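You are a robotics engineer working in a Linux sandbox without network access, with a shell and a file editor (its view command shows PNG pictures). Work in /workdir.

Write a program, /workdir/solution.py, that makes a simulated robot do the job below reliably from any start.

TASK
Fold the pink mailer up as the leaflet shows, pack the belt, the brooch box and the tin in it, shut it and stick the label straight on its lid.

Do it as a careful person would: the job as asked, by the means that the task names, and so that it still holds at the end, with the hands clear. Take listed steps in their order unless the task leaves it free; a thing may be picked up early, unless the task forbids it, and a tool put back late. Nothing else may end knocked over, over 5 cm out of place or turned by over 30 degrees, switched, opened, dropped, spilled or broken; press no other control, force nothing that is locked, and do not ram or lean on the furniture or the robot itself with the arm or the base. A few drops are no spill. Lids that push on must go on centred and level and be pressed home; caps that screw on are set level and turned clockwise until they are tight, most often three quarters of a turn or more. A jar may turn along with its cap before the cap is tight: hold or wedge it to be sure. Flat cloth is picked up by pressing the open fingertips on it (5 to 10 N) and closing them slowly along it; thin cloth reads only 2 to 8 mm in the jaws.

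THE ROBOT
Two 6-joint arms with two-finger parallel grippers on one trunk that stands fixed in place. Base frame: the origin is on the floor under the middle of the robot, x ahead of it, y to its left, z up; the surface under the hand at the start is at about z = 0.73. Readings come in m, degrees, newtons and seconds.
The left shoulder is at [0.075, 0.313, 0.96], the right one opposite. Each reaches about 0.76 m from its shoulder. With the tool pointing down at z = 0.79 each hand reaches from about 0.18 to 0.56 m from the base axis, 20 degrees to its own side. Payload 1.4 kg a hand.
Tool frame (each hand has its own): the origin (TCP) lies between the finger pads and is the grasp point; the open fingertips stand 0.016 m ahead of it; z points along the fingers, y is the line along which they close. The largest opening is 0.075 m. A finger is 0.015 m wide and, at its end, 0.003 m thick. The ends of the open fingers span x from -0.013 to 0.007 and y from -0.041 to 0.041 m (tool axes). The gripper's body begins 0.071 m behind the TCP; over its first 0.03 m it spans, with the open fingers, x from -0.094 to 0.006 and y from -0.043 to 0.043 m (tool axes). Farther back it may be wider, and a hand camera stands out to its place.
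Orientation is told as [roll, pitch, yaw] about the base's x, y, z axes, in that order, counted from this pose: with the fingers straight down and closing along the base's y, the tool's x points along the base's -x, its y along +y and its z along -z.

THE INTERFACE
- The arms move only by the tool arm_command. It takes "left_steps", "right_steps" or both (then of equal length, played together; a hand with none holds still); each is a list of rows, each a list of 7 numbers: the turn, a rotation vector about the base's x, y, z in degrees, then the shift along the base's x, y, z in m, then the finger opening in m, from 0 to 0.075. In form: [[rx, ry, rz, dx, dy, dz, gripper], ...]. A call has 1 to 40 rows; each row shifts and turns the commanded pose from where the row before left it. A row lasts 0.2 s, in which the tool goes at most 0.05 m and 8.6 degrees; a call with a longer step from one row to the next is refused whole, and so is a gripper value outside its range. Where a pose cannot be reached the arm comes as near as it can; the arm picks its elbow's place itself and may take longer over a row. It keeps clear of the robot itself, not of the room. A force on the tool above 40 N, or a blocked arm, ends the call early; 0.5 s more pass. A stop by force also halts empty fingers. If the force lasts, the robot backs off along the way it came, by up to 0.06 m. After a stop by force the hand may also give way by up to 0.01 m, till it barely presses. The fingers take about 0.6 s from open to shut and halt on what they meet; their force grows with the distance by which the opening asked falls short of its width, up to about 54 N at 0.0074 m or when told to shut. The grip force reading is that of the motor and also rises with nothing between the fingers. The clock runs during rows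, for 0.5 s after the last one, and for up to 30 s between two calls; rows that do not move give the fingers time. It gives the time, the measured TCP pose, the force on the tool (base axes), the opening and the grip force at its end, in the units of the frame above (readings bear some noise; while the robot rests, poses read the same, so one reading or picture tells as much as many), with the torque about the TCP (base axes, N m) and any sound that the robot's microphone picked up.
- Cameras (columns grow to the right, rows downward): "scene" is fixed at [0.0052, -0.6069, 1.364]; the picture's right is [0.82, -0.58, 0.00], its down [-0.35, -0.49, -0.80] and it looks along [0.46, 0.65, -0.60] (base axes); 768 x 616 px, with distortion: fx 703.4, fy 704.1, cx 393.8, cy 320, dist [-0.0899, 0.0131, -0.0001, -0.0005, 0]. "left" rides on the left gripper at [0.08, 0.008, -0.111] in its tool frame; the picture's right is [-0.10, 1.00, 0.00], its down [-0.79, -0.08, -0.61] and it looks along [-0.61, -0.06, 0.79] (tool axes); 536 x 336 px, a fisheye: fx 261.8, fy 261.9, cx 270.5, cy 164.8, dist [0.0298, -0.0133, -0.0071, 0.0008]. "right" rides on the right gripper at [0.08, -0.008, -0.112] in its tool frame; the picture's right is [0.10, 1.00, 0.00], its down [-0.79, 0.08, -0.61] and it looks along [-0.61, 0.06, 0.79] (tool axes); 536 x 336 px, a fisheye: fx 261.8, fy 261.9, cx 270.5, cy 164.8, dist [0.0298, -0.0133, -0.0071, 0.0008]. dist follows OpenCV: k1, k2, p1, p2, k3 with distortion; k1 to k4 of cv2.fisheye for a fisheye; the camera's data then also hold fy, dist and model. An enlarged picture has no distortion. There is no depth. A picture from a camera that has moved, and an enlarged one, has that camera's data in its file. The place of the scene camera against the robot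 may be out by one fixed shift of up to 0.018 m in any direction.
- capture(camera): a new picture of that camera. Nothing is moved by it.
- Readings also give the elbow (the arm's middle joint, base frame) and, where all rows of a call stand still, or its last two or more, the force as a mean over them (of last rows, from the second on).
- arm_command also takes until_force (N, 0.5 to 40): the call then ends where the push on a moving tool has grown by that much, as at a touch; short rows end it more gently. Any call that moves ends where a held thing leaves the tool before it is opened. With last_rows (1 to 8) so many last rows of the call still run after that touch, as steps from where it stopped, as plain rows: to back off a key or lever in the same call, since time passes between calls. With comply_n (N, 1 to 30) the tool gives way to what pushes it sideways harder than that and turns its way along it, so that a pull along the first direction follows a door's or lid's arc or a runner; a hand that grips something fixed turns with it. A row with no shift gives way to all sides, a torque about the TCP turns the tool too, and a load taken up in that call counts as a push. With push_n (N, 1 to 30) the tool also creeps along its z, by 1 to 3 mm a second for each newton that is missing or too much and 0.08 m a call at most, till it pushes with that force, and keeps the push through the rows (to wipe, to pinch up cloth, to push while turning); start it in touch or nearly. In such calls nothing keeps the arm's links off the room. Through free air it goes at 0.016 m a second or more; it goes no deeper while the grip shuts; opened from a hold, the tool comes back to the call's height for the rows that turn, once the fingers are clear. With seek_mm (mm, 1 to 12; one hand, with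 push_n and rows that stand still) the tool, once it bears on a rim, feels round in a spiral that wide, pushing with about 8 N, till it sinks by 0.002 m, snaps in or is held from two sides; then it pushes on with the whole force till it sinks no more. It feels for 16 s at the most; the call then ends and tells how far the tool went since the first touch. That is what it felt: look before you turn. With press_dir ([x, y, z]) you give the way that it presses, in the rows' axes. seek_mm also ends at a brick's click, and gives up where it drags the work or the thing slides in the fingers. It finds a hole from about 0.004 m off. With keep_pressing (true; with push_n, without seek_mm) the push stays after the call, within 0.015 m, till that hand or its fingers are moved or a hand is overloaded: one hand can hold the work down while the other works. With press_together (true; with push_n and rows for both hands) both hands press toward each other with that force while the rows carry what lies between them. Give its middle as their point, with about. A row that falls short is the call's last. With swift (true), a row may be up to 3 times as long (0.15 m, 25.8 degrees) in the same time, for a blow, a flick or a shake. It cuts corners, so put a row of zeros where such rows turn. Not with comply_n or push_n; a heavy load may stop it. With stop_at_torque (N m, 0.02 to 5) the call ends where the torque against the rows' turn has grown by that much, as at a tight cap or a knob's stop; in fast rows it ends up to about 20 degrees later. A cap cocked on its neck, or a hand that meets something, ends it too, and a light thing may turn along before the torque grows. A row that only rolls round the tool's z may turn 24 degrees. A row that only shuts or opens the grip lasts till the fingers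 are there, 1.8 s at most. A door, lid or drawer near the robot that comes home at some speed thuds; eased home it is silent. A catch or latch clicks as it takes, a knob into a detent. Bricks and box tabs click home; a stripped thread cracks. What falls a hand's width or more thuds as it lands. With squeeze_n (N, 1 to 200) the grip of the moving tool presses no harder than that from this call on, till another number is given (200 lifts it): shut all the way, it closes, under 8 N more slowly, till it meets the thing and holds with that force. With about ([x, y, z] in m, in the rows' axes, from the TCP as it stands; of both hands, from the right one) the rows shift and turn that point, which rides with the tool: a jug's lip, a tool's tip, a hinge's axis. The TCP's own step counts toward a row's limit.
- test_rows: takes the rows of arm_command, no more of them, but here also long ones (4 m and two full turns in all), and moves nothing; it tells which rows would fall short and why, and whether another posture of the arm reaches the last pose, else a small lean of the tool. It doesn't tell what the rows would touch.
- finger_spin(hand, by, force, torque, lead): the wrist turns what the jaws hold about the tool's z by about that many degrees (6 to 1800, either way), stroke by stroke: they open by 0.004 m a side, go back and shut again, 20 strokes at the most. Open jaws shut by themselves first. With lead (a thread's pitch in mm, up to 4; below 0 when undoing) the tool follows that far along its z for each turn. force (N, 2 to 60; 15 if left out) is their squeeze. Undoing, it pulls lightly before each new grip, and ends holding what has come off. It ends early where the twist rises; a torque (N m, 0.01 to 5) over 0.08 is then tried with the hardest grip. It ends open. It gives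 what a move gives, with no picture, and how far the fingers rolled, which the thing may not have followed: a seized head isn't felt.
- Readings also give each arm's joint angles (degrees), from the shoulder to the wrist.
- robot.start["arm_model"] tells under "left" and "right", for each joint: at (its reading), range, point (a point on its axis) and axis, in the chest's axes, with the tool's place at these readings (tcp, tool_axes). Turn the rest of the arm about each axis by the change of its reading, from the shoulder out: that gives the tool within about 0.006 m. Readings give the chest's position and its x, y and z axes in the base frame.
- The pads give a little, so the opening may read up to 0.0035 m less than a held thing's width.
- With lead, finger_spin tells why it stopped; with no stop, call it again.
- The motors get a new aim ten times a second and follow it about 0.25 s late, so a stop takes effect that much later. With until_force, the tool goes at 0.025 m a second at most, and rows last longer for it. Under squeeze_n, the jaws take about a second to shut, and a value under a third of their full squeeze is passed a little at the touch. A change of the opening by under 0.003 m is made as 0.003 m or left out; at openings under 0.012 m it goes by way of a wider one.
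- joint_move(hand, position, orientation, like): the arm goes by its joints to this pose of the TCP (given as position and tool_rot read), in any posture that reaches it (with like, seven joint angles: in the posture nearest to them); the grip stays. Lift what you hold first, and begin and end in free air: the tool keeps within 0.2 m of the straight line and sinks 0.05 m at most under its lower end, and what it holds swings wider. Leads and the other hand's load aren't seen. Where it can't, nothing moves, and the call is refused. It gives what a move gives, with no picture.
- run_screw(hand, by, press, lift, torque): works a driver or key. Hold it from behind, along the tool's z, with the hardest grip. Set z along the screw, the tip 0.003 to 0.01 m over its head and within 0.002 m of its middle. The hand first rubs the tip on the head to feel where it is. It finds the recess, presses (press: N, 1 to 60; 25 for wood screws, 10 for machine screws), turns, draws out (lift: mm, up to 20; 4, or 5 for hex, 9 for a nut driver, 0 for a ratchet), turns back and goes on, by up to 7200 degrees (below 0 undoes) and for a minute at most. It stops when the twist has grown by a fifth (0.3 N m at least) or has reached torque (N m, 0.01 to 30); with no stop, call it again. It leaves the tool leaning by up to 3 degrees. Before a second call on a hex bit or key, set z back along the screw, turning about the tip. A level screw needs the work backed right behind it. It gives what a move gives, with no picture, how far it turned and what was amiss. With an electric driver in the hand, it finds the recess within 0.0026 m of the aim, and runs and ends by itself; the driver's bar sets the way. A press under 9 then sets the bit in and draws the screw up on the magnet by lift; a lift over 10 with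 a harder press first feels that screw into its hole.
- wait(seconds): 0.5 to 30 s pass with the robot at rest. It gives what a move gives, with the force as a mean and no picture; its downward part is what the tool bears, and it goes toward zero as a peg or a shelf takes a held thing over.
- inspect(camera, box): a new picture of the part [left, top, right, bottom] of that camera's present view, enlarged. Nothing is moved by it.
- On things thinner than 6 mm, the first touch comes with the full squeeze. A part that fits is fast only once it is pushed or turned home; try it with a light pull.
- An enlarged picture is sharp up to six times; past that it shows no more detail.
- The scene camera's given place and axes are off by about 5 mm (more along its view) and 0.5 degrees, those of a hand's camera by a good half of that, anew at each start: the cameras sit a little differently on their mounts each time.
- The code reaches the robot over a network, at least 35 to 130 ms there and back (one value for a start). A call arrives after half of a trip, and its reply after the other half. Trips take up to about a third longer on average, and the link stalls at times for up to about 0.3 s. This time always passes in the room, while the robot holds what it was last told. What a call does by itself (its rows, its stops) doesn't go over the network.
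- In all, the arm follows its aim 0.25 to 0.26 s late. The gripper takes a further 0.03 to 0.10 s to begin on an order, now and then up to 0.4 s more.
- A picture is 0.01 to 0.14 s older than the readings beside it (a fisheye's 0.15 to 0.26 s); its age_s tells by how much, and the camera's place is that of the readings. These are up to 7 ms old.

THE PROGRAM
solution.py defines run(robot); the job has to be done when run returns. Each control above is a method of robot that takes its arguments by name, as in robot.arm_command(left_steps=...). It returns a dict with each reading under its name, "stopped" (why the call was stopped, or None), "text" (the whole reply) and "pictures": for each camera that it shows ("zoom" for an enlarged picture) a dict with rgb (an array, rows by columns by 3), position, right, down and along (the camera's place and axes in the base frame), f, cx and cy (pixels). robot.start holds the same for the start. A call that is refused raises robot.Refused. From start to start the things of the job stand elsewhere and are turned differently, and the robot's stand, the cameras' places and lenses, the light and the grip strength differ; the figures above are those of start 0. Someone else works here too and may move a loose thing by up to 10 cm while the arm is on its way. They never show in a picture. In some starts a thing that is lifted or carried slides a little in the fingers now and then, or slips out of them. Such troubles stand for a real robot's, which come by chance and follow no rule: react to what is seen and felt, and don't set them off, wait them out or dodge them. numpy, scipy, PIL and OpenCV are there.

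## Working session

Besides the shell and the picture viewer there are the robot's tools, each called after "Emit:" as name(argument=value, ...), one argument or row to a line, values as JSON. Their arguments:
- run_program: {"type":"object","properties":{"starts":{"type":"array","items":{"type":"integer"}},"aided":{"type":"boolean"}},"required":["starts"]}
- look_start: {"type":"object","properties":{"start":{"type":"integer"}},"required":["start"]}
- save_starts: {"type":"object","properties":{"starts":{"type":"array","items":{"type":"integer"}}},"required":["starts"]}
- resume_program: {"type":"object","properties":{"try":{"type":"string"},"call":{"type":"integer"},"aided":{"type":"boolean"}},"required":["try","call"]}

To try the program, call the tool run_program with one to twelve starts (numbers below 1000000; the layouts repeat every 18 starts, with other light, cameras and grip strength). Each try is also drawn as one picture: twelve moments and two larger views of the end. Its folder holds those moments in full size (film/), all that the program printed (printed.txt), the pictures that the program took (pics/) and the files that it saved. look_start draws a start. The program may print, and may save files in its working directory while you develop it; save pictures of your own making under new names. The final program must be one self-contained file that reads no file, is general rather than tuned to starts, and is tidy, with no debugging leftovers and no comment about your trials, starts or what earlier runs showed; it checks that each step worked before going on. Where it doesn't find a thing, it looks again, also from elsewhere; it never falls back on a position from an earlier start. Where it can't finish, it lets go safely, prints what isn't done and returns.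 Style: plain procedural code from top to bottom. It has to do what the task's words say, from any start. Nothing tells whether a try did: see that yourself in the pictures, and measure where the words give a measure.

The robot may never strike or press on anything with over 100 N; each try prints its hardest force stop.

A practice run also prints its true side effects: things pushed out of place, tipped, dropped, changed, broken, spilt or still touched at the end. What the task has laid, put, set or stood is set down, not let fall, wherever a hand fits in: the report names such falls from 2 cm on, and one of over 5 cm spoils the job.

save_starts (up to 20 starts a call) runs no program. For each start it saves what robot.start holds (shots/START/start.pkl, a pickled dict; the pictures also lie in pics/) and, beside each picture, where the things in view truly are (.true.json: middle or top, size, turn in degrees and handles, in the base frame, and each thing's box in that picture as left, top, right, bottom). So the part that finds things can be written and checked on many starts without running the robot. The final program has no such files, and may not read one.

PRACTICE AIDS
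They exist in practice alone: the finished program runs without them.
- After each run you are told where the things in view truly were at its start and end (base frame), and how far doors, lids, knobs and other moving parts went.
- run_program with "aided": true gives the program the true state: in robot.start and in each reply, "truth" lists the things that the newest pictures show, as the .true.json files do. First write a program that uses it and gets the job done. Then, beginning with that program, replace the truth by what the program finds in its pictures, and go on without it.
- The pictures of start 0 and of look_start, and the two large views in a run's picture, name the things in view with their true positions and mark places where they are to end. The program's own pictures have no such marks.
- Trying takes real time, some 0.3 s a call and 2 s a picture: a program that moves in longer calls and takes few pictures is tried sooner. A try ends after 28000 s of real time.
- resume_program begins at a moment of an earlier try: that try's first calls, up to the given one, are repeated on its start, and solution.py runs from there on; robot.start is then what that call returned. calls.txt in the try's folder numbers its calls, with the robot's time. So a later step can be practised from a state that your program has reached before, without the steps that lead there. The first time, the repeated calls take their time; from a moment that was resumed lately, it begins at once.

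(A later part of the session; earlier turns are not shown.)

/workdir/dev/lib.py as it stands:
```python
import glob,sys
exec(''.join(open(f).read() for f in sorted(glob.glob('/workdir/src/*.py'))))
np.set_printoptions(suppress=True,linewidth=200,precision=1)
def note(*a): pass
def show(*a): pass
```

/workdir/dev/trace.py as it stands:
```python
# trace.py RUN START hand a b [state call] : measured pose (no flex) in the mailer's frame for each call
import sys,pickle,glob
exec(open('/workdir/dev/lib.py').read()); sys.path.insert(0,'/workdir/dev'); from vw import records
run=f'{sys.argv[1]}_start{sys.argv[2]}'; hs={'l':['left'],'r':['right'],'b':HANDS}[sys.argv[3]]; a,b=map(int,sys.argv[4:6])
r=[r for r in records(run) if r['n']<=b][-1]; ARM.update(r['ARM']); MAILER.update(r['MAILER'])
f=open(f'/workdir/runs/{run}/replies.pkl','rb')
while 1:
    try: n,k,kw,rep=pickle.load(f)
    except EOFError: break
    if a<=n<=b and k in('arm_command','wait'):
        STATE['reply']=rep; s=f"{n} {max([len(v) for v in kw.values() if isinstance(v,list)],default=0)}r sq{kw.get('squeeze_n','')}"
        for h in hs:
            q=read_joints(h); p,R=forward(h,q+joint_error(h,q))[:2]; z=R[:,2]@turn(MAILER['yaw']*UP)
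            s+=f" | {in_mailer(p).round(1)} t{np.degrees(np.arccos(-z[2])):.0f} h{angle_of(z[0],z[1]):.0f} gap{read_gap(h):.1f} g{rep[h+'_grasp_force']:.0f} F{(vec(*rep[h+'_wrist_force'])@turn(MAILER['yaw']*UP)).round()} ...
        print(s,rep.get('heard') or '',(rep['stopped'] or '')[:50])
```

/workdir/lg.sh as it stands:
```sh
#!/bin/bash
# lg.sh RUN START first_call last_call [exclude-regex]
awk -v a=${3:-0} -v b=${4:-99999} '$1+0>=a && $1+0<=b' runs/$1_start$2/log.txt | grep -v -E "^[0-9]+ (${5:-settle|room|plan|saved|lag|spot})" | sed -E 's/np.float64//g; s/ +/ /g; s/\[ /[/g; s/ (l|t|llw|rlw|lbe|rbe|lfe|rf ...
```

```bash
cd /workdir && python3 dev/trace.py 089 52 l 1548 1558 | cut -c1-220; W=200 ./lg.sh 089 62 1650 1900 "settle|saved|lag|spot" | sed -E 's/ (rbe|rfe|riw|row|rwt|lfe|lbe|low)=(89|90)//g' | cut -c1-160 | head -50;  python3 dev/trace.py 089 62 l 1651 1672 | cut -c1-220
```

```text
1549 21r sq | [-116.2   12.    93.4] t37 h31 gap0.0 g43 F[1. 1. 1.]  
1551 8r sq | [-26.3 -41.1  52.9] t51 h19 gap0.0 g43 F[-4.  0.  8.]  
1553 3r sq | [-16.2 -33.5  48. ] t54 h19 gap0.0 g43 F[-4. -1. 10.]  
1555 9r sq | [-12.9 -33.8  44.3] t55 h19 gap0.0 g43 F[-1.  0. 10.]  
1557 3r sq | [-14.2 -38.3  41. ] t54 h17 gap0.0 g43 F[-1. -0. 16.]  
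1650 LOOK 6 c=0.97 moved 0.2,1.3,-0.2 l:-2 t:74 rlw:95 | err 0.1,-0.9,0.5 | M[401 -24 731] -90 t0 lwt=89 rlw=89
1650 ===== 10 do_lid t=1908 real=1589
1650 place 50.7 [408.6 -33.1 730.4] -91.6 0
1650 room right 0.0
1650 hold left 27.3
1660 STOP stopped in row 9 (left hand): the arm was blocked (hand on something o
1662 STOP stopped in row 30 (left hand): the arm was blocked (hand on something 
1664 STOP stopped in row 30 (left hand): the arm was blocked (hand on something 
1664 TROUBLE an arm was stopped: stopped in row 30 (left hand): the arm was blocked (hand on something outside); the commanded pose is now the measured one
1664 hold left 12.0
1670 STOP stopped in row 3 (left hand): the force on the tool passed its limit a
1676 press l aim [-70. -61.5 1.7] is [-76.2 -65.6 2.9] M[421 -47 731] -89 t0 bw=90 fw=91 liw=90 llw=93 lwt=89
1695 lid 44.9 lag 3.6 extra 0.0 r aim [0. 39.2 165.2] is [-1.4 41.5 169.8] M[421 -47 732] -89 t0 fw=91 liw=90 llw=93 lwt=89 rlw=89 t=106
1698 lid 41.8 lag 1.5 extra 0.6 r aim [0. 39.2 155.6] is [-1.7 42.1 158.3] M[421 -47 736] -89 t4 fw=91 liw=90 llw=93 lwt=89 rlw=89 t=125
1701 lid 33.8 lag -15.3 extra 0.9 r aim [0. 38.7 145.9] is [5. 33. 127.4] M[425 -47 747] -89 t17 fw=91 liw=90 llw=93 lwt=89 rlw=89 t=77
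1704 lid 33.6 lag -29.0 extra 0.0 r aim [0. 24.3 141.5] is [9.4 -1.6 120.8] M[422 -47 737] -89 t5 fw=91 liw=90 llw=93 lwt=89 l=-2 rlw=89 t=71
1707 lid 36.6 lag -30.2 extra 0.0 r aim [0. 11. 134.5] is [11.4 -13.5 113.6] M[422 -47 731] -89 t0 fw=91 liw=90 llw=93 lwt=89 rlw=89 t=70
1710 lid 36.6 lag -24.1 extra 0.0 r aim [0. -0.7 125.4] is [10.7 -18.5 108.1] M[422 -47 731] -89 t0 fw=91 liw=90 llw=93 lwt=89 rlw=89 t=70
1713 lid 36.6 lag -17.6 extra 0.0 r aim [0. -10.5 114.3] is [9.1 -22. 100.6] M[422 -47 731] -89 t0 fw=91 liw=90 llw=93 lwt=89 rlw=89 t=70
1716 lid 39.6 lag -16.9 extra 0.0 r aim [0. -18. 101.7] is [8.5 -29. 88.8] M[422 -47 731] -89 t0 fw=91 liw=90 llw=93 lwt=89 t=70
1719 lid 39.6 lag -16.2 extra 0.0 r aim [0. -22.2 90.8] is [8. -33.5 78.7] M[422 -47 731] -89 t0 fw=91 liw=90 llw=93 lwt=89
1722 lid 43.7 lag -18.6 extra 0.0 r aim [0. -23.1 81.8] is [10.1 -35.8 67.3] M[422 -47 731] -89 t0 fw=91 liw=90 lwt=89
1725 lid 46.6 lag -18.1 extra 0.0 r aim [0. -22.2 74.1] is [9.3 -34.1 59.3] M[422 -47 731] -89 t0 bw=90 fw=91 liw=90 lwt=89
1728 lid 43.7 lag -16.5 extra 0.0 r aim [0. -34.8 81.7] is [10.7 -47.6 68.6] M[422 -47 731] -89 t0 fw=91 liw=90 lwt=89
1731 lid 48.3 lag -13.7 extra 0.0 r aim [0. -39.8 83.8] is [10.5 -47.8 71.8] M[422 -47 731] -89 t0 fw=91 liw=90 lwt=89
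1734 lid 61.9 lag -13.1 extra 0.0 r aim [0. -46.5 81.4] is [8.8 -55.7 70.1] M[422 -47 731] -89 t0 fw=91 liw=90 lwt=89
1737 lid 61.9 lag -13.7 extra 0.0 r aim [0. -48.1 74. ] is [9. -57.9 61.5] M[422 -47 731] -89 t0 fw=91 liw=90 lwt=89
1740 lid 61.9 lag -12.6 extra 0.0 r aim [0. -49. 64.] is [9.9 -59.2 51.4] M[422 -47 731] -89 t0 fw=91 liw=90 lwt=89
1748 lid end r aim [0. -49. 64.] is [20.1 -67.6 39.4] M[414 -49 731] -89 t0 bw=90 fw=90 liw=90 lwt=89
1776 LOOK 6 c=0.97 moved 24.1,13.6,1.2 l:-1 t:69 | err -0.9,-0.1,0.8 !rlw:95/89 | M[414 -49 731] -89 t0 fw=90 rlw=89 t=70
1776 place 139.5 [406. -30. 730.4] -90.0 0
1776 room left 0.0
1794 pinched 2.5 l aim [-38. -54. 36.] is [-39.2 -54.1 36.4] M[414 -49 732] -89 t0 bw=90 fw=90 liw=91 llw=93 lwt=89
1827 LOOK 6 c=0.97 moved 2.6,-1.2,-0.3 l:-3 t:71 | err 0.7,-0.8,0.9 !rlw:95/89 | M[397 -23 731] -89 t0 lwt=89 rlw=89 t=70
1827 place 51.4 [404.8 -32.6 730.4] -90.3 0
1827 room right 0.0
1827 hold left 79.3
1837 press l aim [-40. -61.5 2.9] is [-40. -59.5 3.5] M[399 -24 731] -89 t0 bw=90 fw=91 liw=91 llw=93 lwt=88
1850 lid 43.9 lag -3.8 extra 0.0 r aim [0. 39.2 165.2] is [1.9 37.7 160.6] M[399 -24 731] -89 t0 fw=91 liw=91 llw=93 lwt=88 l=2 rlw=89 t=100
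1853 lid 43.9 lag -2.6 extra 0.0 r aim [0. 39.2 155.6] is [2. 37.7 152.3] M[399 -24 731] -89 t0 fw=91 liw=91 llw=93 lwt=88 l=4 rlw=89 t=110
1856 lid 34.0 lag -1.3 extra 0.0 r aim [0. 38.7 145.9] is [2.2 38. 144.3] M[399 -24 731] -89 t0 fw=91 liw=91 llw=93 lwt=88 l=4 rlw=89 t=125
1859 lid 34.5 lag -6.1 extra 0.0 r aim [0. 24.3 141.5] is [2.1 18.9 136.6] M[398 -25 731] -90 t0 fw=91 liw=91 llw=93 lwt=88 l=15 rlw=89 t=126
1862 lid 34.7 lag -2.8 extra 0.0 r aim [0. 11. 134.5] is [1.9 9.2 131.5] M[397 -25 731] -90 t0 fw=91 liw=91 llw=93 lwt=88 l=22 rlw=89 t=126
1865 lid 35.5 lag -0.3 extra 0.0 r aim [0. -0.7 125.4] is [2.2 -0.4 124.2] M[397 -25 731] -90 t0 fw=91 liw=91 llw=93 lwt=88 l=30 rlw=89 t=124
1868 lid 36.4 lag 3.2 extra 0.0 r aim [0. -10.5 114.3] is [2.1 -7.8 116. ] M[397 -25 731] -90 t0 fw=91 liw=91 llw=93 lwt=88 l=37 rlw=89 t=124
1871 lid 40.0 lag 2.9 extra 0.2 r aim [0. -18. 101.7] is [1.5 -16.1 103.9] M[398 -25 731] -90 t0 fw=91 liw=91 llw=93 lwt=88 l=47 rlw=89 t=121
1874 lid 40.0 lag -1.7 extra 0.4 r aim [0. -22.2 90.8] is [1.2 -24.4 90.1] M[398 -25 731] -90 t0 fw=91 liw=91 llw=93 lwt=88 l=60 rlw=89 t=116
1877 lid 43.3 lag -6.2 extra 0.3 r aim [0. -23.1 81.8] is [2. -28. 77.3] M[399 -25 731] -90 t0 fw=91 liw=91 llw=93 lwt=88 l=71 rlw=89 t=106
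1880 lid 47.1 lag -4.8 extra 0.0 r aim [0. -22.2 74.1] is [0.7 -26.5 70.6] M[401 -25 731] -90 t0 fw=90 liw=91 llw=93 lwt=88 l=76 rlw=89 t=101
1883 lid 44.2 lag -3.8 extra 0.0 r aim [0. -34.8 81.7] is [3.8 -33.6 77.2] M[399 -26 731] -90 t0 fw=90 liw=91 llw=93 lwt=88 l=76 rlw=89 t=101
1652 36r sq | [-129.4  -63.4  116.3] t39 h36 gap4.0 g0 F[-1. -1.  0.]  
1654 1r sq | [-108.5  -72.4  120.8] t42 h33 gap0.0 g40 F[1. 1. 2.]  
1656 11r sq | [-22.1 -35.5  61.5] t52 h32 gap0.0 g40 F[-2. -2.  7.]  
1658 3r sq | [-13.  -26.6  61. ] t56 h33 gap0.0 g39 F[-3. -2. 10.]  
1660 9r sq | [ -6.8 -18.9  71.9] t60 h34 gap0.0 g39 F[ 0.  1. -1.]  stopped in row 9 (left hand): the arm was blocked 
1662 30r sq | [ -6.3 -17.2  72.6] t62 h35 gap0.0 g39 F[-0.  1. -1.]  stopped in row 30 (left hand): the arm was blocked
1664 30r sq | [ -8.1 -17.1  70.8] t61 h35 gap0.0 g40 F[-1. -1. -1.]  stopped in row 30 (left hand): the arm was blocked
1666 36r sq | [-81.6 -70.3  38.5] t31 h27 gap0.0 g39 F[-1.  0.  3.]  
1668 2r sq | [-74.4 -67.   14.6] t31 h27 gap0.0 g40 F[-2. -1.  2.]  
1670 3r sq | [-69.5 -63.3   5.2] t32 h27 gap0.0 g0 F[0. 0. 0.]  stopped in row 3 (left hand): the force on the too
1672 2r sq | [-75.8 -65.9   1.4] t33 h29 gap0.0 g0 F[-0.  1. -0.]  
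```

```bash
cd /workdir && sed -n 130,372p src/30_model.py
```

```text
    """Where the flat blank's X, Y and Z now point on a panel, in the mailer's frame."""
    return (turn(-MAILER["yaw"] * UP) @ folded(changes)[name][0]).T


# ---------------------------------------------------------------- room for the hands

def gripper_balls():
    """Rows (x, y, z, radius, finger) that roughly fill the shut gripper, from its fingertips."""
    balls = []
    for z, half in ((-3, 1.6), (-10, 2.3), (-19, 3.4), (-30, 5), (-42, 7.5), (-55, 10.5), (-70, 13.5)):
        far = np.interp(-z, (0, 51, 71), (-6, -55, -94))
        for x in np.linspace(6 - half, far + half, 2 + int((6 - far) / 18)):
            balls += [(x, s * half, z, half, s) for s in (1, -1)]
    balls += [(x, y, -102, 17, 0) for x in (-9, -33, -56, -79) for y in (-27, 0, 27)]
    balls += [(-ROLL_OFFSET, 0, z, 36, 0) for z in (-130, -155, -182)]
    balls += [(x, 0, -140, 12, 0) for x in (5, 30, 55)] + [(84, 0, -135, 24, 0)]
    return np.array(balls)


GRIPPER = gripper_balls()
# Balls along the arm, as mixtures of the shoulder, the elbow, the wrist and the wrist's centre.
LINK_BALLS = np.array([(0, 0, 0.5, 0.5), *((0, t, 1 - t, 0) for t in np.linspace(0, 1, 6)), (0.2, 0.8, 0, 0), (0.4, 0.6, 0, 0)])
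RADII = np.r_[GRIPPER[:, 3], 46, [46] * len(LINK_BALLS)]
# The room that each ball should keep from the card, which the fingertips are meant to touch.
CARD_ROOM = np.r_[np.minimum(-0.22 * GRIPPER[:, 2] - 3, 18), [18] * (1 + len(LINK_BALLS))]
# Boxes are (middle, axes, half size).
BODY = [(vec(0, 0, 823), np.eye(3), vec(152, 480, 23)), *((vec(60, y, 900), np.eye(3), vec(55, 55, 70)) for y in (300, -300))]
ROOM = {}


def arm_balls(hand, way):
    """Middles of the balls round the gripper, the wrist and the arm."""
    local = GRIPPER[:, :3] + np.multiply.outer(way["gap"], GRIPPER[:, 4:] * (0, 0.5, 0))
    _, _, joint_axes, joints = forward(hand, inverse(hand, way["p"], way["R"])[0])
    motor = joints[..., 4:5, :] - 64 * SIDE[hand] * joint_axes[..., 4:5, :]
    links = LINK_BALLS @ joints[..., 1:5, :]
    return np.concatenate([way["p"][..., None, :] + local @ way["R"].swapaxes(-1, -2), motor, links], -2)


def box_gaps(points, boxes):
    """How far points keep from the nearest box; below zero inside one."""
    beyond = (np.abs((points - middle) @ R) - half for middle, R, half in boxes)
    return np.min([np.linalg.norm(np.maximum(b, 0), axis=-1) + np.minimum(b.max(-1), 0) for b in beyond], 0)


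def hand_gaps(balls, others):
    squares = dot(balls, balls) + dot(others, others)[:, 0] - 2 * balls @ others.T
    return (np.sqrt(np.abs(squares)) - RADII).min(-1) - RADII


def card_gaps(balls, frames):
    least = balls[..., 2] - MAILER["place"][2]
    for name, (R, t) in frames.items():
        hull, local = PANELS[name]["hull"], (balls - t) @ R
        aside = np.maximum((local[..., :2] @ hull[:, :2].T + hull[:, 2]).max(-1), 0)
        least = np.minimum(least, np.hypot(aside, local[..., 2]) - CARD / 2)
    return least - RADII


def other(hand):
    return HANDS[1 - HANDS.index(hand)]


def room_gaps(hand, way, beside):
    """For each ball, how far it keeps from the robot, the things about and the other hand's poses beside it."""
    order = as_commanded(hand, way)
    balls, told = arm_balls(hand, way), arm_balls(hand, order)
    gaps = [box_gaps(balls, BODY) - RADII, 1.5 * (box_gaps(told, BODY) - RADII - 15 - STATE["caution"])]
    for name, box in ROOM.items():
        gaps.append(box_gaps(balls, [box]) - RADII + (20 - CARD_ROOM) * (name in STATE["at work on"]))
    for theirs in beside:
        gaps += [hand_gaps(balls, arm_balls(other(hand), theirs)) + 0.8 * CARD_ROOM - 4,
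                 hand_gaps(told, arm_balls(other(hand), as_commanded(other(hand), theirs))) - 4 - STATE["caution"]]
    return np.min(gaps, 0)


def crowding(hand, way, shapes, beside=None):
    """How short of room a pose is, or each of an array of them; infinite if it cannot be taken."""
    order = as_commanded(hand, way)
    joints = np.minimum(inverse(hand, way["p"], way["R"])[1], inverse(hand, order["p"], order["R"])[1])
    short = 20 - room_gaps(hand, way, [ARM[other(hand)]["aim"]] if beside is None else beside)
    balls = arm_balls(hand, way)
    for frames in shapes:
        short = np.maximum(short, CARD_ROOM - card_gaps(balls, frames))
    short = np.maximum(np.concatenate([short, 24 - 2 * joints[..., None]], -1), 0)
    return np.where(short.max(-1) < 18, short.max(-1) ** 2 + 0.2 * (short ** 2).sum(-1), np.inf)


def stacked(ways):
    """Waypoints, or waypoints of arrays, as one waypoint of arrays."""
    return {key: np.array([way[key] for way in ways]) for key in ("p", "R", "gap", "force", "torque", "finger")}


def least_crowded(hand, paths, shapes=None, beside=None):
    """(cost, path) of the first of several paths with enough room, or else of the one with the most."""
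    best = (np.inf, None)
    for path in paths:
        cost = crowding(hand, stacked(path), [folded()] if shapes is None else shapes, beside).max()
        if cost < best[0]:
            best = (cost, path)
        if cost < 40:
            break
    return best


def roomiest(hand, paths, shapes=None, beside=None):
    cost, path = least_crowded(hand, paths, shapes, beside)
    note("room", hand, cost)  #dev
    if path is None:
        raise Failed(f"there is no room for the {hand} hand to work")
    return path


def home(hand, gap=75.0):
    return pose(vec(250, -380 * SIDE[hand], 940), TOOL_DOWN, gap)


def clearance(hand, way, bulk=0.0):
    """How far an arm keeps from everything, with a thing of some bulk at its fingertips."""
    gaps = np.minimum(card_gaps(arm_balls(hand, way), folded()), room_gaps(hand, way, [ARM[other(hand)]["aim"]]))
    return (gaps - bulk * (CARD_ROOM < 0)).min(-1)


def free_ways(hand, goal, bulk):
    """Ways through free air to a pose: the straight one in the joints if it is clear, and then detours."""
    start = ARM[hand]["aim"]
    (first, _), (last, margin), (away, _) = (inverse(hand, w["p"], w["R"]) for w in (start, goal, home(hand)))
    if margin < 0:
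        raise Failed(f"a place is out of the {hand} arm's reach")
    ends = [(w["p"], min(clearance(hand, w, bulk), 25) - 3) for w in (start, goal)]
    chance, limits = np.random.default_rng(0), (JOINT_LOW + 3, JOINT_HIGH - 3)
    for number in range(400):
        pull = min(0.3 + number / 16, 1)
        leads = [inverse(hand, w["p"] + pull * (chance.uniform(0, 70) * UP - chance.uniform(0, 90) * w["R"][:, 2]), w["R"])[0]
                 for w in (start, goal)]
        vias = [q + pull * chance.uniform(0, 1) * (away - q) * (1, 1, 1, 1, 1, chance.uniform(0, 1))
                + pull * chance.normal(0, 8, 6) for q in leads]
        vias = [leads[0], *vias, leads[1]] if number % 2 == 0 else leads
        vias = [np.clip(q, *(np.clip(end + joint_error(hand, q), *limits) for end in limits)) for q in vias if number]
        corners = [first, *vias, last]
        joints = np.vstack([np.linspace(a, b, int(np.abs((b - a) / vec(4, 4, 4, 7, 7, 8)).max()) + 2)[1:]
                            for a, b in zip(corners[:-1], corners[1:])])
        p, R = forward(hand, joints)[:2]
        gain, enough = (0.15, 22) if number < 100 else (0.05, 22 - number / 35)
        needed = np.minimum(enough, np.minimum(*(c + gain * np.linalg.norm(p - end, axis=1) for end, c in ends)))
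        needed -= max(0, number - 200) / 30
        gaps = np.interp(np.linspace(0, 1, len(p) + 1)[1:], (0.4, 0.7), (start["gap"], goal["gap"]))
        if (clearance(hand, dict(pose(p, R), gap=gaps), bulk) > needed).all():
            yield [dict(goal, p=a, R=b, gap=c) for a, b, c in zip(p, R, gaps)]


def travel(hand, goal, rest=1, bulk=0.0):
    """Go through free air to a pose. Where the robot turns a way down, other ones are tried."""
    trouble, caution = Failed(f"there is no free way for the {hand} arm"), STATE["caution"]
    for skipped in (0, 1, 4, 9, 16):
        ways = next(islice(free_ways(hand, goal, bulk), skipped, None), None)
        if ways is None:
            break
        # The robot's guard reckons with the opening that the fingers have when a call begins.
        closing = sum(way["gap"] > goal["gap"] + 1 for way in ways) + 1 if ARM[hand]["aim"]["gap"] > goal["gap"] + 15 else 0
        try:
            for part, rows in ((ways[:closing], 0), (ways[closing:], rest)):
                if part:
                    move({hand: part}, speed=45, spin=8.3, rest=rows, patience=0)
            return
        except TurnedDown as reason:
            note("STOP turned down", str(reason)[:150])  #dev
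            trouble, STATE["caution"] = reason, caution + 7
    raise trouble


# ---------------------------------------------------------------- how to hold the hand along a stroke

def all_stances():
    """Tool axes in the mailer's frame, about 15 degrees apart, from straight down to nearly level."""
    stances = []
    for tilt, step in ((0, 360), (12, 45), (23, 30), (34, 15), (45, 15), (56, 15), (66, 15)):
        for heading in range(0, 360, step):
            lean = turn(tilt * cross(vec(cos(heading), sin(heading), 0), UP))
            stances += [lean @ turn(spin * UP) @ TOOL_DOWN for spin in range(0, 360, 15)]
    return np.array(stances)


STANCES = all_stances()
CAMERA_SIDE, JAW_LINE, POINTING = STANCES.transpose(2, 0, 1)


def knot(point, push=(0, 0, 0), folds=(), force=(0, 0, 0), gap=0.0, finger=0, only=True, panel=None):
    """A place, in the mailer's frame, where a fingertip touches a panel while it pushes one way."""
    return dict(point=vec(*point), push=vec(*push), shapes=[folded(f) for f in (folds if isinstance(folds, list) else [folds])],
                force=vec(*force), gap=gap, finger=finger, only=np.broadcast_to(only, len(STANCES)), panel=panel)


def overlap(hand, k, way):
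    """How far the fingers would reach through the panel that their tip is to push."""
    (R, t), hull = k["shapes"][0][k["panel"]], PANELS[k["panel"]]["hull"]
    local = (arm_balls(hand, way) - t) @ R
    aside = (local[..., :2] @ hull[:, :2].T + hull[:, 2]).max(-1)
    depth = np.sign(along_mailer(*k["push"]) @ R[:, 2]) * local[..., 2] + CARD / 2
    return np.maximum(np.minimum(depth, 3 - aside) + RADII, 0)[..., np.flatnonzero(GRIPPER[:, 4])].max(-1)


def knot_pose(k, stance):
    """The fingertip stands back from the card by what it measures that way."""
    back = np.abs(k["push"] @ STANCES[stance]) @ (4.5, 1.5 if k["finger"] else 3.0, 0)
    return pose(MAILER["place"] + (k["point"] - back[..., None] * k["push"]) @ turn(MAILER["yaw"] * UP).T,
                turn(MAILER["yaw"] * UP) @ STANCES[stance], k["gap"], along_mailer(*k["force"]), k["finger"])


def knot_costs(hand, k, beside=None):
    """The stances that can be taken at a knot, how short of room they are, and their joint angles."""
    stances = np.flatnonzero(k["only"])
    way = knot_pose(k, stances)
    q, margin = inverse(hand, way["p"], way["R"])
    stances, q = stances[margin > 3], q[margin > 3]
    way = knot_pose(k, stances)
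    cost = crowding(hand, way, k["shapes"], beside) + (4 * overlap(hand, k, way) ** 2 if k["panel"] else 0)
    best = np.argsort(cost)[:min(500, np.isfinite(cost).sum())]
    return stances[best], cost[best], q[best]


def plan(hand, knots, beside=None):
    """Waypoints through the knots, with the hand turned so that it has room and turns little."""
    layers = []
    for k in knots:
        stances, cost, q = knot_costs(hand, k, beside)
        before = None
        if layers and len(stances):
            last, total, last_q, _ = layers[-1]
            cosines = (STANCES[stances].reshape(-1, 9) @ STANCES[last].reshape(-1, 9).T - 1) / 2
            swing = np.degrees(np.arccos(np.clip(cosines, -1, 1)))
            steps = total + np.where((swing < 25) & (np.abs(q[:, None] - last_q).max(2) < 45), 0.1 * swing ** 2, np.inf)
            before, cost = steps.argmin(1), cost + steps.min(1)
        if not np.isfinite(cost).any():
            note("no plan at", len(layers), k["point"], len(stances))  #dev
            raise Failed(f"there is no room for the {hand} hand to work")
        layers.append((stances, cost, q, before))
    ways, choice = [], layers[-1][1].argmin()
    note("plan", hand, layers[-1][1].min())  #dev
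    for k, (stances, _, _, before) in zip(knots[::-1], layers[::-1]):
        ways.insert(0, knot_pose(k, stances[choice]))
        choice = None if before is None else before[choice]
    return ways
```

```bash
cd /workdir && cat src/44_fit.py src/45_look.py
```

```text
# ---------------------------------------------------------------- fitting the folded mailer to pictures

def family(name, without=()):
    """A panel and those that hang on it."""
    return [name] + [kin for child, panel in PANELS.items() if panel["parent"] == name and child not in without
                     for kin in family(child, without)]


def rims(mailer, names):
    """Points round some panels, the directions along and out of their rims, and the panels' normals."""
    frames, parts = panel_frames(mailer), []
    for name in names:
        (R, t), rim = frames[name], PANELS[name]["rim"]
        parts.append([rim[:, :2] @ R[:, :2].T + t, rim[:, 2:] @ R[:, :2].T, rim[:, :1:-1] * (1, -1) @ R[:, :2].T, R[:, 2] + 0 * rim[:, :1]])
    return np.concatenate(parts, 1)


def near_face(view, rim):
    """A rim's points on the face that the camera sees, and how squarely it sees it."""
    facing = dot(unit(view["eye"] - rim[0]), rim[3])
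    return rim[0] + np.sign(facing) * CARD / 2 * rim[3], np.abs(facing[..., 0])


def rim_scores(view, rim, width, shifts=0.0):
    """1 where a rim has card within it and another tone outside, -1 far from any card, 0 where it is hidden."""
    points, facing = near_face(view, rim)
    across, pixels = edge_pixels(view, points, rim[1], rim[2])[1], project(view, points + shifts)
    inner, outer = (sample(view["tones"], pixels + k * width * across) for k in (-1, 1))
    card = np.clip((pinkness(inner) - 0.025) / 0.04, 0, 1)
    contrast = ((inner - outer)[..., :3] ** 2).sum(-1) + 6 * np.maximum(pinkness(inner - outer), 0) ** 2
    weight = np.minimum(facing / 0.25, 1) * (1 - inner[..., 3]) * (1 - outer[..., 3])
    return weight * card * contrast / (contrast + 0.04) - np.clip((sample(view["off card"], pixels) - width - 2) / 4, 0, 1)


def on_show(view, frames, rim):
    return first_hit(frames, view["eye"], (rim[0] - rim[2]).reshape(-1, 3)).reshape(rim.shape[1:-1]) > 0.975


def on_skyline(view, frames, rim):
    return np.isinf(first_hit(frames, view["eye"], rim[0] + 4 * rim[2]))


def fit_place(views, mailer, width, reach, without=(), count=1):
    """The best places within so many steps of the width, as mailers."""
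    steps = np.arange(-reach, reach + 1) * width
    spins, shifts = steps[np.abs(steps) < 100] / 2, plane_grid(steps, steps, 0).reshape(-1, 1, 3)
    rim, scores = rims(mailer, family("base", without))[:, ::1 + int(width / 4)], np.zeros((len(spins), len(shifts)))
    for view in views:
        shown = rim[:, on_show(view, panel_frames(mailer), rim)]
        shown[0] -= mailer["place"]
        for score, spin in zip(scores, spins if shown.size else ()):
            turned = shown @ turn(spin * UP).T
            turned[0] += mailer["place"]
            score += rim_scores(view, turned, width, shifts).sum(1)
    best = []
    for i, k in zip(*np.unravel_index(np.argsort(-scores, axis=None), scores.shape)):
        place = mailer["place"] + shifts[k, 0]
        if all(np.linalg.norm(place - found["place"]) > 3 * width for found in best):
            best.append(dict(mailer, place=place, yaw=mailer["yaw"] + spins[i]))
        if len(best) == count:
            break
    return best


def refolded(mailer, angles):
    """The mailer with some folds changed. A wall's narrow top bends as much as its inner wall does."""
    tops = {name.replace("inner wall", "wall top"): angle for name, angle in angles.items()}
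    return dict(mailer, folds={name: float(angle) for name, angle in {**mailer["folds"], **angles, **tops}.items()})


def covered(view, mailer, names):
    """The pixels that some panels cover, at half the picture's size."""
    mask, frames = np.zeros(view["off card"][::2, ::2].shape, np.uint8), panel_frames(mailer)
    for R, t, rim in ((*frames[name], PANELS[name]["rim"]) for name in names if "wall top" not in name):
        cv2.fillPoly(mask, [np.round(project(view, rim[:, :2] @ R[:, :2].T + t) / 2).astype(np.int32)], 1)
    return mask


def off_table(view):
    """The pixels that look past the table's edge, where the floor may have the card's colour."""
    edge, mask = STATE["table edge"], np.zeros_like(view["off card"])
    corners = edge_samples([[(edge, -900), (edge, 900), (edge - 700, 900), (edge - 700, -900), (edge, -900)]], 15)[:, :2]
    return cv2.fillPoly(mask, [project(view, np.c_[corners, 0 * corners[:, 0] + MAILER["place"][2]]).astype(np.int32)], 1)


def fit_fold(views, mailer, name, without):
    """The fold at which a panel's rim shows best, and at which it accounts for card that no other panel does."""
    most = 184 - mailer["folds"].get("back wall", 0) if name == "lid" else 121
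    angles, panels = np.arange(-6, min(most, 121), 3.0), family(name, without)
    choices = [refolded(mailer, {name: angle}) for angle in angles]
    rim = np.stack([rims(choice, panels) for choice in choices], 1)
    rest = {kin: frame for kin, frame in panel_frames(mailer).items() if kin not in family(name)}
    others, total = rims(mailer, rest), -np.minimum(np.abs(angles - fold(name)), 30) / 5
    for view in views:
        taken = np.zeros_like(view["off card"])
        for pixel in project(view, others[0, on_show(view, rest, others)]):
            cv2.circle(taken, tuple(map(round, pixel)), 4, 1, -1)
        scores = rim_scores(view, rim, 3.5)
        worth = on_show(view, rest, rim) * (1 - 0.7 * sample(taken, project(view, rim[0])))
        gains = np.minimum(0.5 - np.minimum(view["off card"] / 3, 1.5), 0.5 - view["off table"] / 2) * (1 - view["behind arms"])
        gains = gains[::2, ::2] * (1 - cv2.dilate(covered(view, mailer, rest), np.ones((3, 3))))
        total += np.where(scores > 0, worth * scores, scores).sum(1)
        total += [(gains * covered(view, choice, panels)).sum() / 15 for choice in choices]
    return choices[total.argmax()]


def polish(views, mailer, names):
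    """Fit the place, the folds and the small errors of the cameras' poses to the edges. Gives the mailer and the mended views."""
    count = 3 + len(names)
    spread = np.r_[10, 10, 5, [8] * len(names), np.tile([1.5] * 3 + [0.35] * 3, len(views))]

    def changed(x):
        moved = dict(mailer, place=mailer["place"] + (x[0], x[1], 0), yaw=mailer["yaw"] + x[2])
        return (refolded(moved, {name: mailer["folds"][name] + more for name, more in zip(names, x[3:])}),
                [dict(view, eye=view["eye"] + e[:3], axes=turn(e[3:]) @ view["axes"]) for view, e in zip(views, x[count:].reshape(-1, 6))])

    def misses(x):
        model, cameras = changed(x)
        rim = rims(model, PANELS)
        return np.concatenate([dot(project(view, near_face(view, rim[:, use])[0]) - found, across)[:, 0]
                               for view, (use, found, across) in zip(cameras, matches)])

    x = np.zeros(len(spread))
    for reach in (6, 5, 4, 3, 2.5):
        (model, cameras), matches = changed(x), []
        rim, frames = rims(model, PANELS), panel_frames(model)
        for view in cameras:
            points, facing = near_face(view, rim)
            pixels, across = edge_pixels(view, points, rim[1], rim[2])
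            shift, drop = nearest_drop(view, pixels, across, reach)
            use = (on_show(view, frames, rim) & (on_skyline(view, frames, rim) | IS_CUT) & (facing > 0.2) & (drop > 3)
                   & (sample(view["behind arms"], pixels) < 0.1))
            matches.append((use, (pixels + shift[:, None] * across)[use], across[use]))
        owner = np.repeat(np.arange(len(views)), [use.sum() for use, _, _ in matches])
        steps = np.vstack([np.eye(len(x))[:count], np.c_[np.zeros((6, count)), np.tile(np.eye(6), len(views))]])
        miss = misses(x)
        slope = np.array([(misses(x + 0.01 * step) - miss) / 0.01 for step in steps]).T
        slope = np.hstack([slope[:, :count], *(slope[:, count:] * (owner == k)[:, None] for k in range(len(views)))])
        step = np.zeros(len(x))
        for _ in range(5):
            weighted = slope / (1 + ((miss + slope @ step) / (reach / 4)) ** 2)[:, None] / 2
            step = -np.linalg.solve(weighted.T @ slope + np.diag(spread ** -2), weighted.T @ miss + x / spread ** 2)
        x = x + step
    return changed(x)


def clearness_of(views, mailer):
    """The share of the mailer's outline that has pink within it and none outside."""
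    rim, frames, hits, count = rims(mailer, PANELS), panel_frames(mailer), 0, 10
    for view in views:
        shown = rim[:, on_skyline(view, frames, rim) & (near_face(view, rim)[1] > 0.2)]
        if shown.size:
            pixels, across = edge_pixels(view, near_face(view, shown)[0], shown[1], shown[2])
            inner, outer = (sample(view["tones"], pixels + k * across) for k in (-4, 4))
            seen = inner[:, 3] + outer[:, 3] + sample(view["off table"], pixels + 4 * across) == 0
            hits, count = hits + (seen & (pinkness(inner - outer) > 0.03)).sum(), count + seen.sum()
    return hits / count


def fit_near(views, mailer, names):
    """(mailer, how clearly it shows) from a guess at its place."""
    for _ in range(3):
        guess = mailer
        for width, reach in ((6, 3), (3, 2)):
            mailer, = fit_place(views, dict(mailer, folds=MAILER["folds"]), width, reach, names)
        for name in names:
            mailer = fit_fold(views, mailer, name, names)
        mailer, mended = polish(views, mailer, names)
        if np.linalg.norm(mailer["place"] - guess["place"]) + 2 * abs(mailer["yaw"] - guess["yaw"]) < 15:
            break
    return mailer, clearness_of(mended, mailer)


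def fit_mailer(views, names):
    """Find where the mailer lies and how far some panels are folded. Tells whether it was made out."""
    names = [name for name in PANELS if name in names and name not in STATE["locked"] and "wall top" not in name]
    views = [{**view, "off table": off_table(view)} for view in views]
    mailer, clearness = fit_near(views, dict(MAILER), names)
    if clearness < 0.65:
        guesses = fit_place(views, dict(MAILER), 11, 12, names, 5)
        mailer, clearness = max([(mailer, clearness)] + [fit_near(views, guess, names) for guess in guesses], key=lambda fit: fit[1])
    report(views, names, mailer, clearness)  #dev
    if clearness > 0.5:
        MAILER.update(mailer)
    return clearness > 0.5


# ---------------------------------------------------------------- looking at the mailer as it is folded

def view_poses(hand, eye, target):
    """Poses, rolled every way, in which the hand's camera sees a target just over its fingers."""
    place, camera_axes = ARM[hand]["camera"]
    ahead = unit(target - eye)
    aimed = axes(ahead, cross(ahead, Y_AXIS + 0.01)) @ turn(vec(-13, 0, 0)) @ camera_axes.T
    R = np.array([turn(roll * ahead) @ aimed for roll in range(0, 360, 15)])
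    return pose(eye - R @ place, R, 75)


def view_from(hand, eyes, target):
    """A picture from the first of some places that the hand's camera can take, or None."""
    for eye in eyes:
        ways = view_poses(hand, eye, target)
        q, margin = inverse(hand, ways["p"], ways["R"])
        fit = np.flatnonzero((margin > 10) & (clearance(hand, ways) > 35))
        if len(fit):
            best = fit[np.abs(q[fit] - ARM[hand]["q"]).sum(1).argmin()]
            if attempt(travel, hand, pose(ways["p"][best], ways["R"][best], 75), 2):
                return take(hand)
    note("no view", hand, in_mailer(eyes[0]))  #dev
    return None


def mailer_views(hand, higher):
    s = SIDE[hand]
    views = []
    for x, y, z in ((190, -90, 270), (270, 50, 230), (70, -30, 380)):
        eyes = [on_mailer(s * (x + dx), y + dy, z + dz + higher) for dx, dy, dz in
                ((0, 0, 0), (0, 0, 35), (30, 25, 35), (30, -30, 35), (60, 0, 70), (0, 50, 70), (90, -40, 70))]
        views.append(view_from(hand, eyes, on_mailer(0, 15, 55)))
    go_home(hand)
    return [view for view in views if view]


def look(*names):
    """With the hands that are free, find where the mailer lies and how far these panels are folded."""
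    for higher in (0, 60, 120):
        views = [view for hand in HANDS if not ARM[hand]["way_out"] for view in mailer_views(hand, higher)]
        if views and fit_mailer(views, names):
            return
    raise Failed("the mailer cannot be made out")
```

```bash
cd /workdir && sed -n 1,128p src/70_place.py; sed -n 157,190p src/70_place.py; python3 - <<'E'
import glob,re,numpy as np
D=[]
for f in sorted(glob.glob('/workdir/runs/08[39]_start*/log.txt')):
    for l in open(f):
        m=re.match(r'(\d+) press (.) aim \[(.*?)\] is \[(.*?)\]',l)
        if m:
            a,b=(np.array(x.split(),float) for x in m.groups()[2:]); D.append((np.linalg.norm(a-b),f[14:25],m[1],a,(b-a).round(1)))
D.sort(key=lambda d:-d[0]); print(len(D),np.percentile([d[0] for d in D],[50,90,97]))
for d in D[:8]: print(*d)
E
```

```text
# ---------------------------------------------------------------- bringing the mailer to where the hands have room

BEST_PLACE, BEST_YAW = vec(360, -15), -90.0
BASE_CORNERS = [(-70, -56, 0), (70, -56, 0)]


def outline_points():
    return np.vstack([PANELS[name]["cuts"][::3, :2] @ R[:, :2].T + t for name, (R, t) in folded().items()])


def can_slide(outline, place, yaw):
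    """Whether the mailer can go straight to a place without brushing anything."""
    places = [(MAILER["place"] + t * (place - MAILER["place"]), MAILER["yaw"] + t * (yaw - MAILER["yaw"])) for t in np.linspace(0, 1, 9)]
    points = np.array([p + outline @ turn(a * UP).T for p, a in places])
    rooms = (box_gaps(points, [box]).min(1) for box in ROOM.values())
    return all(room.min() > min(room[0] - 2, 10) and room[-1] > min(room[0] - 1, 14) for room in rooms)


def work(hand, paths, holds=(), shapes=(), tolls=0.0):
    """A hand, the paths that it may choose from, and the poses in which the other hand could hold the mailer meanwhile.

    Paths that come close to the card in one of some shapes cost a toll.
    """
    paths = list(paths)
    ways = stacked([stacked(path if len(path) < 5 else path[:3] + path[4::3] + path[-1:]) for path in paths])
    tolls = tolls + np.zeros(len(paths))
    for frames in shapes:
        tolls += (np.maximum(CARD_ROOM - card_gaps(arm_balls(hand, ways), frames), 0) ** 2).sum(2).max(1)
    order = np.argsort(tolls, kind="stable")
    return dict(hand=hand, paths=[paths[i] for i in order], ways=some(ways, order), holds=holds and stacked(holds), tolls=tolls[order])


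def presses(hand, spot, force):
    return [pose(on_mailer(*(*spot, CARD)[:3]), slanted(tilt, 90 + SIDE[hand] * heading, roll), 0, -force * UP)
            for tilt in (12, 34) for heading in (30, 80, 130, 180) for roll in (-60, 0, 60, 180)]


def some(ways, which):
    return {key: value[which] for key, value in ways.items()}


def choose(job, place, yaw, limit=np.inf):
    """How short of room the hands would be at a work if the mailer lay at a place, and by which path."""
    hand, ways, best = job["hand"], carried(job["ways"], place, yaw), (limit, None)
    reached = np.flatnonzero(inverse(hand, ways["p"], ways["R"])[1].min(1) > 3)
    for first in range(0, len(reached), 12):
        batch = reached[first:first + 12]
        for cost, i in zip(crowding(hand, some(ways, batch), [], []).max(1) + job["tolls"][batch], batch):
            if job["holds"] and cost < best[0] - 10:
                cost += crowding(other(hand), carried(job["holds"], place, yaw), [], [some(ways, (i, k)) for k in (1, -3, -1)]).min()
            if cost < best[0] - 10:
                best = (cost, job["paths"][i])
            if best[0] < 15 + job["tolls"][i]:
                return best
    return best


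def best_path(job):
    cost, path = choose(job, MAILER["place"], MAILER["yaw"])
    note("room", job["hand"], cost)  #dev
    if path is None:
        raise Failed(f"there is no room for the {job['hand']} hand to work")
    return path


def find_place(options, supported=BASE_CORNERS, toll=0.0):
    """(place, yaw, number of the option) with the most room for one of some lists of works. A move costs a toll.

    If no such place can be reached in one move, it is the best place on the way.
    """
    outline, here = in_mailer(outline_points()), vec(*MAILER["place"][:2], MAILER["yaw"])
    spots = np.stack(np.meshgrid(np.arange(270, 481, 8), np.arange(-210, 151, 15), np.arange(-130, -49, 8)), -1).reshape(-1, 3)
    spots = np.vstack([here, spots])
    costs = (((spots - (*BEST_PLACE, BEST_YAW)) / (10, 25, 4)) ** 2).sum(1) + 0.05 * np.linalg.norm(spots - here, axis=1)
    costs[1:] += toll + 200 * STATE["drags"]
    least, best = 1500.0 + 200 * STATE["drags"], None
    for i in np.argsort(costs):
        if costs[i] >= least:
            break
        place, yaw = vec(*spots[i, :2], MAILER["place"][2]), float(spots[i, 2])
        if (place + supported @ turn(yaw * UP).T)[:, 0].min() > STATE["table edge"] + 6 * (i > 0) and can_slide(outline, place, yaw):
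            if best is None and np.abs(spots[i] - here).max() > 15:
                best = (place, yaw, 0)
            for number, works in enumerate(options):
                cost = costs[i] + 30 * number
                for job in works:
                    cost += choose(job, place, yaw, least - cost + 1)[0] if cost < least else 0
                if cost < least:
                    least, best = cost, (place, yaw, number)
    if best is None:
        raise Failed("there is no place where the hands have room")
    note("place", least, *best)  #dev
    return best


def is_here(place, yaw):
    return np.linalg.norm(place - MAILER["place"]) < 1 and abs(yaw - MAILER["yaw"]) < 1


def slide(hand, place, yaw):
    """Move the mailer by a wall that the hand has pinched."""
    way = slack(ARM[hand]["aim"])
    goal = carried(way, place, yaw)
    move({hand: [way, slack(way, 2), slack(goal, 2), goal]}, speed=10, spin=3)
    ARM[hand]["way_out"] = [carried(w, place, yaw) for w in ARM[hand]["way_out"]]
    MAILER.update(place=place, yaw=yaw)


def front_pinches(hand, place, yaw, angle=90.0):
    """Paths onto the front wall from the hand's own side, each with its pose at the place where the mailer is to go."""
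    s, lean = SIDE[hand], turn((angle - 90) * along_mailer(-1, 0, 0))
    for tilt in (38, 30, 22, 46):
        for x in (38, 30):
            way = pose(on_mailer(s * x, -54 - 34.5 * cos(angle), 36 * sin(angle)), lean @ slanted(tilt, 90 + 90 * s), 32)
            yield [shifted(way, 45 * UP), way, carried(shifted(way, force=-10 * UP), place, yaw)]


def front_holds(hands=HANDS):
    return [work(hand, front_pinches(hand, MAILER["place"], MAILER["yaw"], 80)) for hand in hands]


def hands_for_front():
    """The hands that have room to take the front wall where it now is."""
    return [job["hand"] for job in front_holds(HANDS[::-1]) if choose(job, MAILER["place"], MAILER["yaw"], 900)[1]]



def drag(place, yaw, spreads=(170, 135, 195, 105), height=CARD):
    """Press the shut fingers of both hands on the card, far apart, and move the mailer."""
    force = 6.0
    choices = {hand: [way for x in spreads for way in presses(hand, (SIDE[hand] * x, 0, height), force)] for hand in HANDS}

    def stroke(way):
        goal = carried(way, place, yaw)
        rub = force * (0.5 * unit(goal["p"] - way["p"] + 1e-6) - UP)
        return [way, dict(way, force=rub), dict(goal, force=rub)]

    def costs(hand, beside):
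        ways = stroke(stacked(choices[hand]))
        return np.linspace(0, 30, len(choices[hand])) + sum(
            crowding(hand, way, [folded()] * (i == 0), [stroke(theirs)[i] for theirs in beside]) for i, way in enumerate(ways))

    alone = costs("left", [])
    lefts = np.argsort(alone)[:12]
    pairs = np.array([alone[i] + costs("right", [choices["left"][i]]) for i in lefts])
    note("room both", pairs.min())  #dev
    if np.isinf(pairs.min()):
        raise Failed("there is no room to move the mailer")
    i, k = np.unravel_index(pairs.argmin(), pairs.shape)
    paths = {"left": stroke(choices["left"][lefts[i]]), "right": stroke(choices["right"][k])}
    STATE["drags"] += 1
    for hand, path in paths.items():
        press_on(hand, path[0], force)
    move(paths, speed=6, spin=2, push=2)
    closeup(); show("left", "dragged"); show("right", "dragged")  #dev
    ends = {hand: slack(dict(path[-1], p=vec(*true_pose(hand)[0][:2], path[-1]["p"][2]))) for hand, path in paths.items()}
    move({hand: [dict(end, force=-force * UP), end, slack(end, 25)] for hand, end in ends.items()}, push=2, speed=8, rest=0)
    for hand in HANDS:
        ARM[hand]["way_out"] = []
    MAILER.update(place=place, yaw=yaw)
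277 [2.36854386 3.6027191  4.4865824 ]
57.93694848712694 089_start52 1557 [-40.  -61.5   3.4] [30.2 25.6 42.3]
7.529276193632425 089_start62 1676 [-70.  -61.5   1.7] [-6.2 -4.1  1.2]
6.26897120746299 083_start41 1653 [23.  22.  62.5] [ 2.  -5.9 -0.7]
6.009159675029445 089_start51 227 [-7.5 30.   5.3] [ 3.3 -4.9 -1.1]
5.374941860150676 089_start52 227 [-12.4  30.    5.3] [ 3.1 -3.8 -2.2]
5.013980454688669 089_start59 1683 [23.  22.  62.5] [-1.7 -4.7  0.4]
4.786439177509728 089_start60 94 [-20. 120.   3.] [-2.1  0.1 -4.3]
4.628174586162454 089_start63 1680 [23.  22.  62.5] [ 0.9 -4.5  0.6]
```

```bash
cd /workdir && grep -n "look(\|press_on(\|hold(\|land(" src/*.py | grep -v "^src/99\|def " | cut -c1-200; cat dev/ed.py
```

```text
src/50_start.py:52:            press_on(hand, shifted(ways[0], overhang(ways[0]["R"]) * UP), 4)
src/60_moves.py:89:    land(hand, shifted(way, force=-force * UP))
src/60_moves.py:109:    press_on(hand, best, force)
src/70_place.py:183:        press_on(hand, path[0], force)
src/75_fold.py:25:    land(hand, path[2])
src/75_fold.py:83:    hold(other(hand), [(x, 30), (0.5 * x, 30), (-0.3 * x, 30)], path[::3] + path[-1:], [{"front wall": a} for a in (90, 120, 142)], 18, (0,))
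src/75_fold.py:158:        hold(holder, [(0, -10), (30 * s, -10)], first[::3] + first[-1:], [{"back wall": a, "lid": 6} for a in (70, 86)], 16)
src/75_fold.py:166:    hold(holder, [(s * x, y) for x, y in ((170, 0), (150, 0), (160, -15), (185, -10))], rest[::3] + rest[-1:],
src/75_fold.py:210:    look("back wall")
src/75_fold.py:365:    look(*ears("left"))
src/75_fold.py:386:    look()
src/80_pack.py:192:    look("lid", "tuck", "left lid wing")
src/80_pack.py:195:        look("lid", "tuck")
src/80_pack.py:204:    look("lid", "tuck", "right lid wing")
src/80_pack.py:370:    hold("left", [(LABEL_SPOT, 22, LID_TOP)], [free, out, *away], [], 6, (24, 0))
src/80_pack.py:380:        land("left", way)
import os; os.chdir('/workdir')
def sub(f,a,b):
    s=open(f).read(); assert a in s,(f,a); open(f,'w').write(s.replace(a,b))
def between(f,a,b,new):
    s=open(f).read(); i=s.index(a); j=s.index(b,i) if b else len(s); open(f,'w').write(s[:i]+new+s[j:])
GEO,MOT,MOD,VIS,LOOK,THI,STA,MOV,PLA,FOLD,PACK,RUN=['src/'+n+'.py' for n in '10_geometry 20_motion 30_model 40_vision 45_look 47_things 50_start 60_moves 70_place 75_fold 80_pack 99_run'.split()]
```

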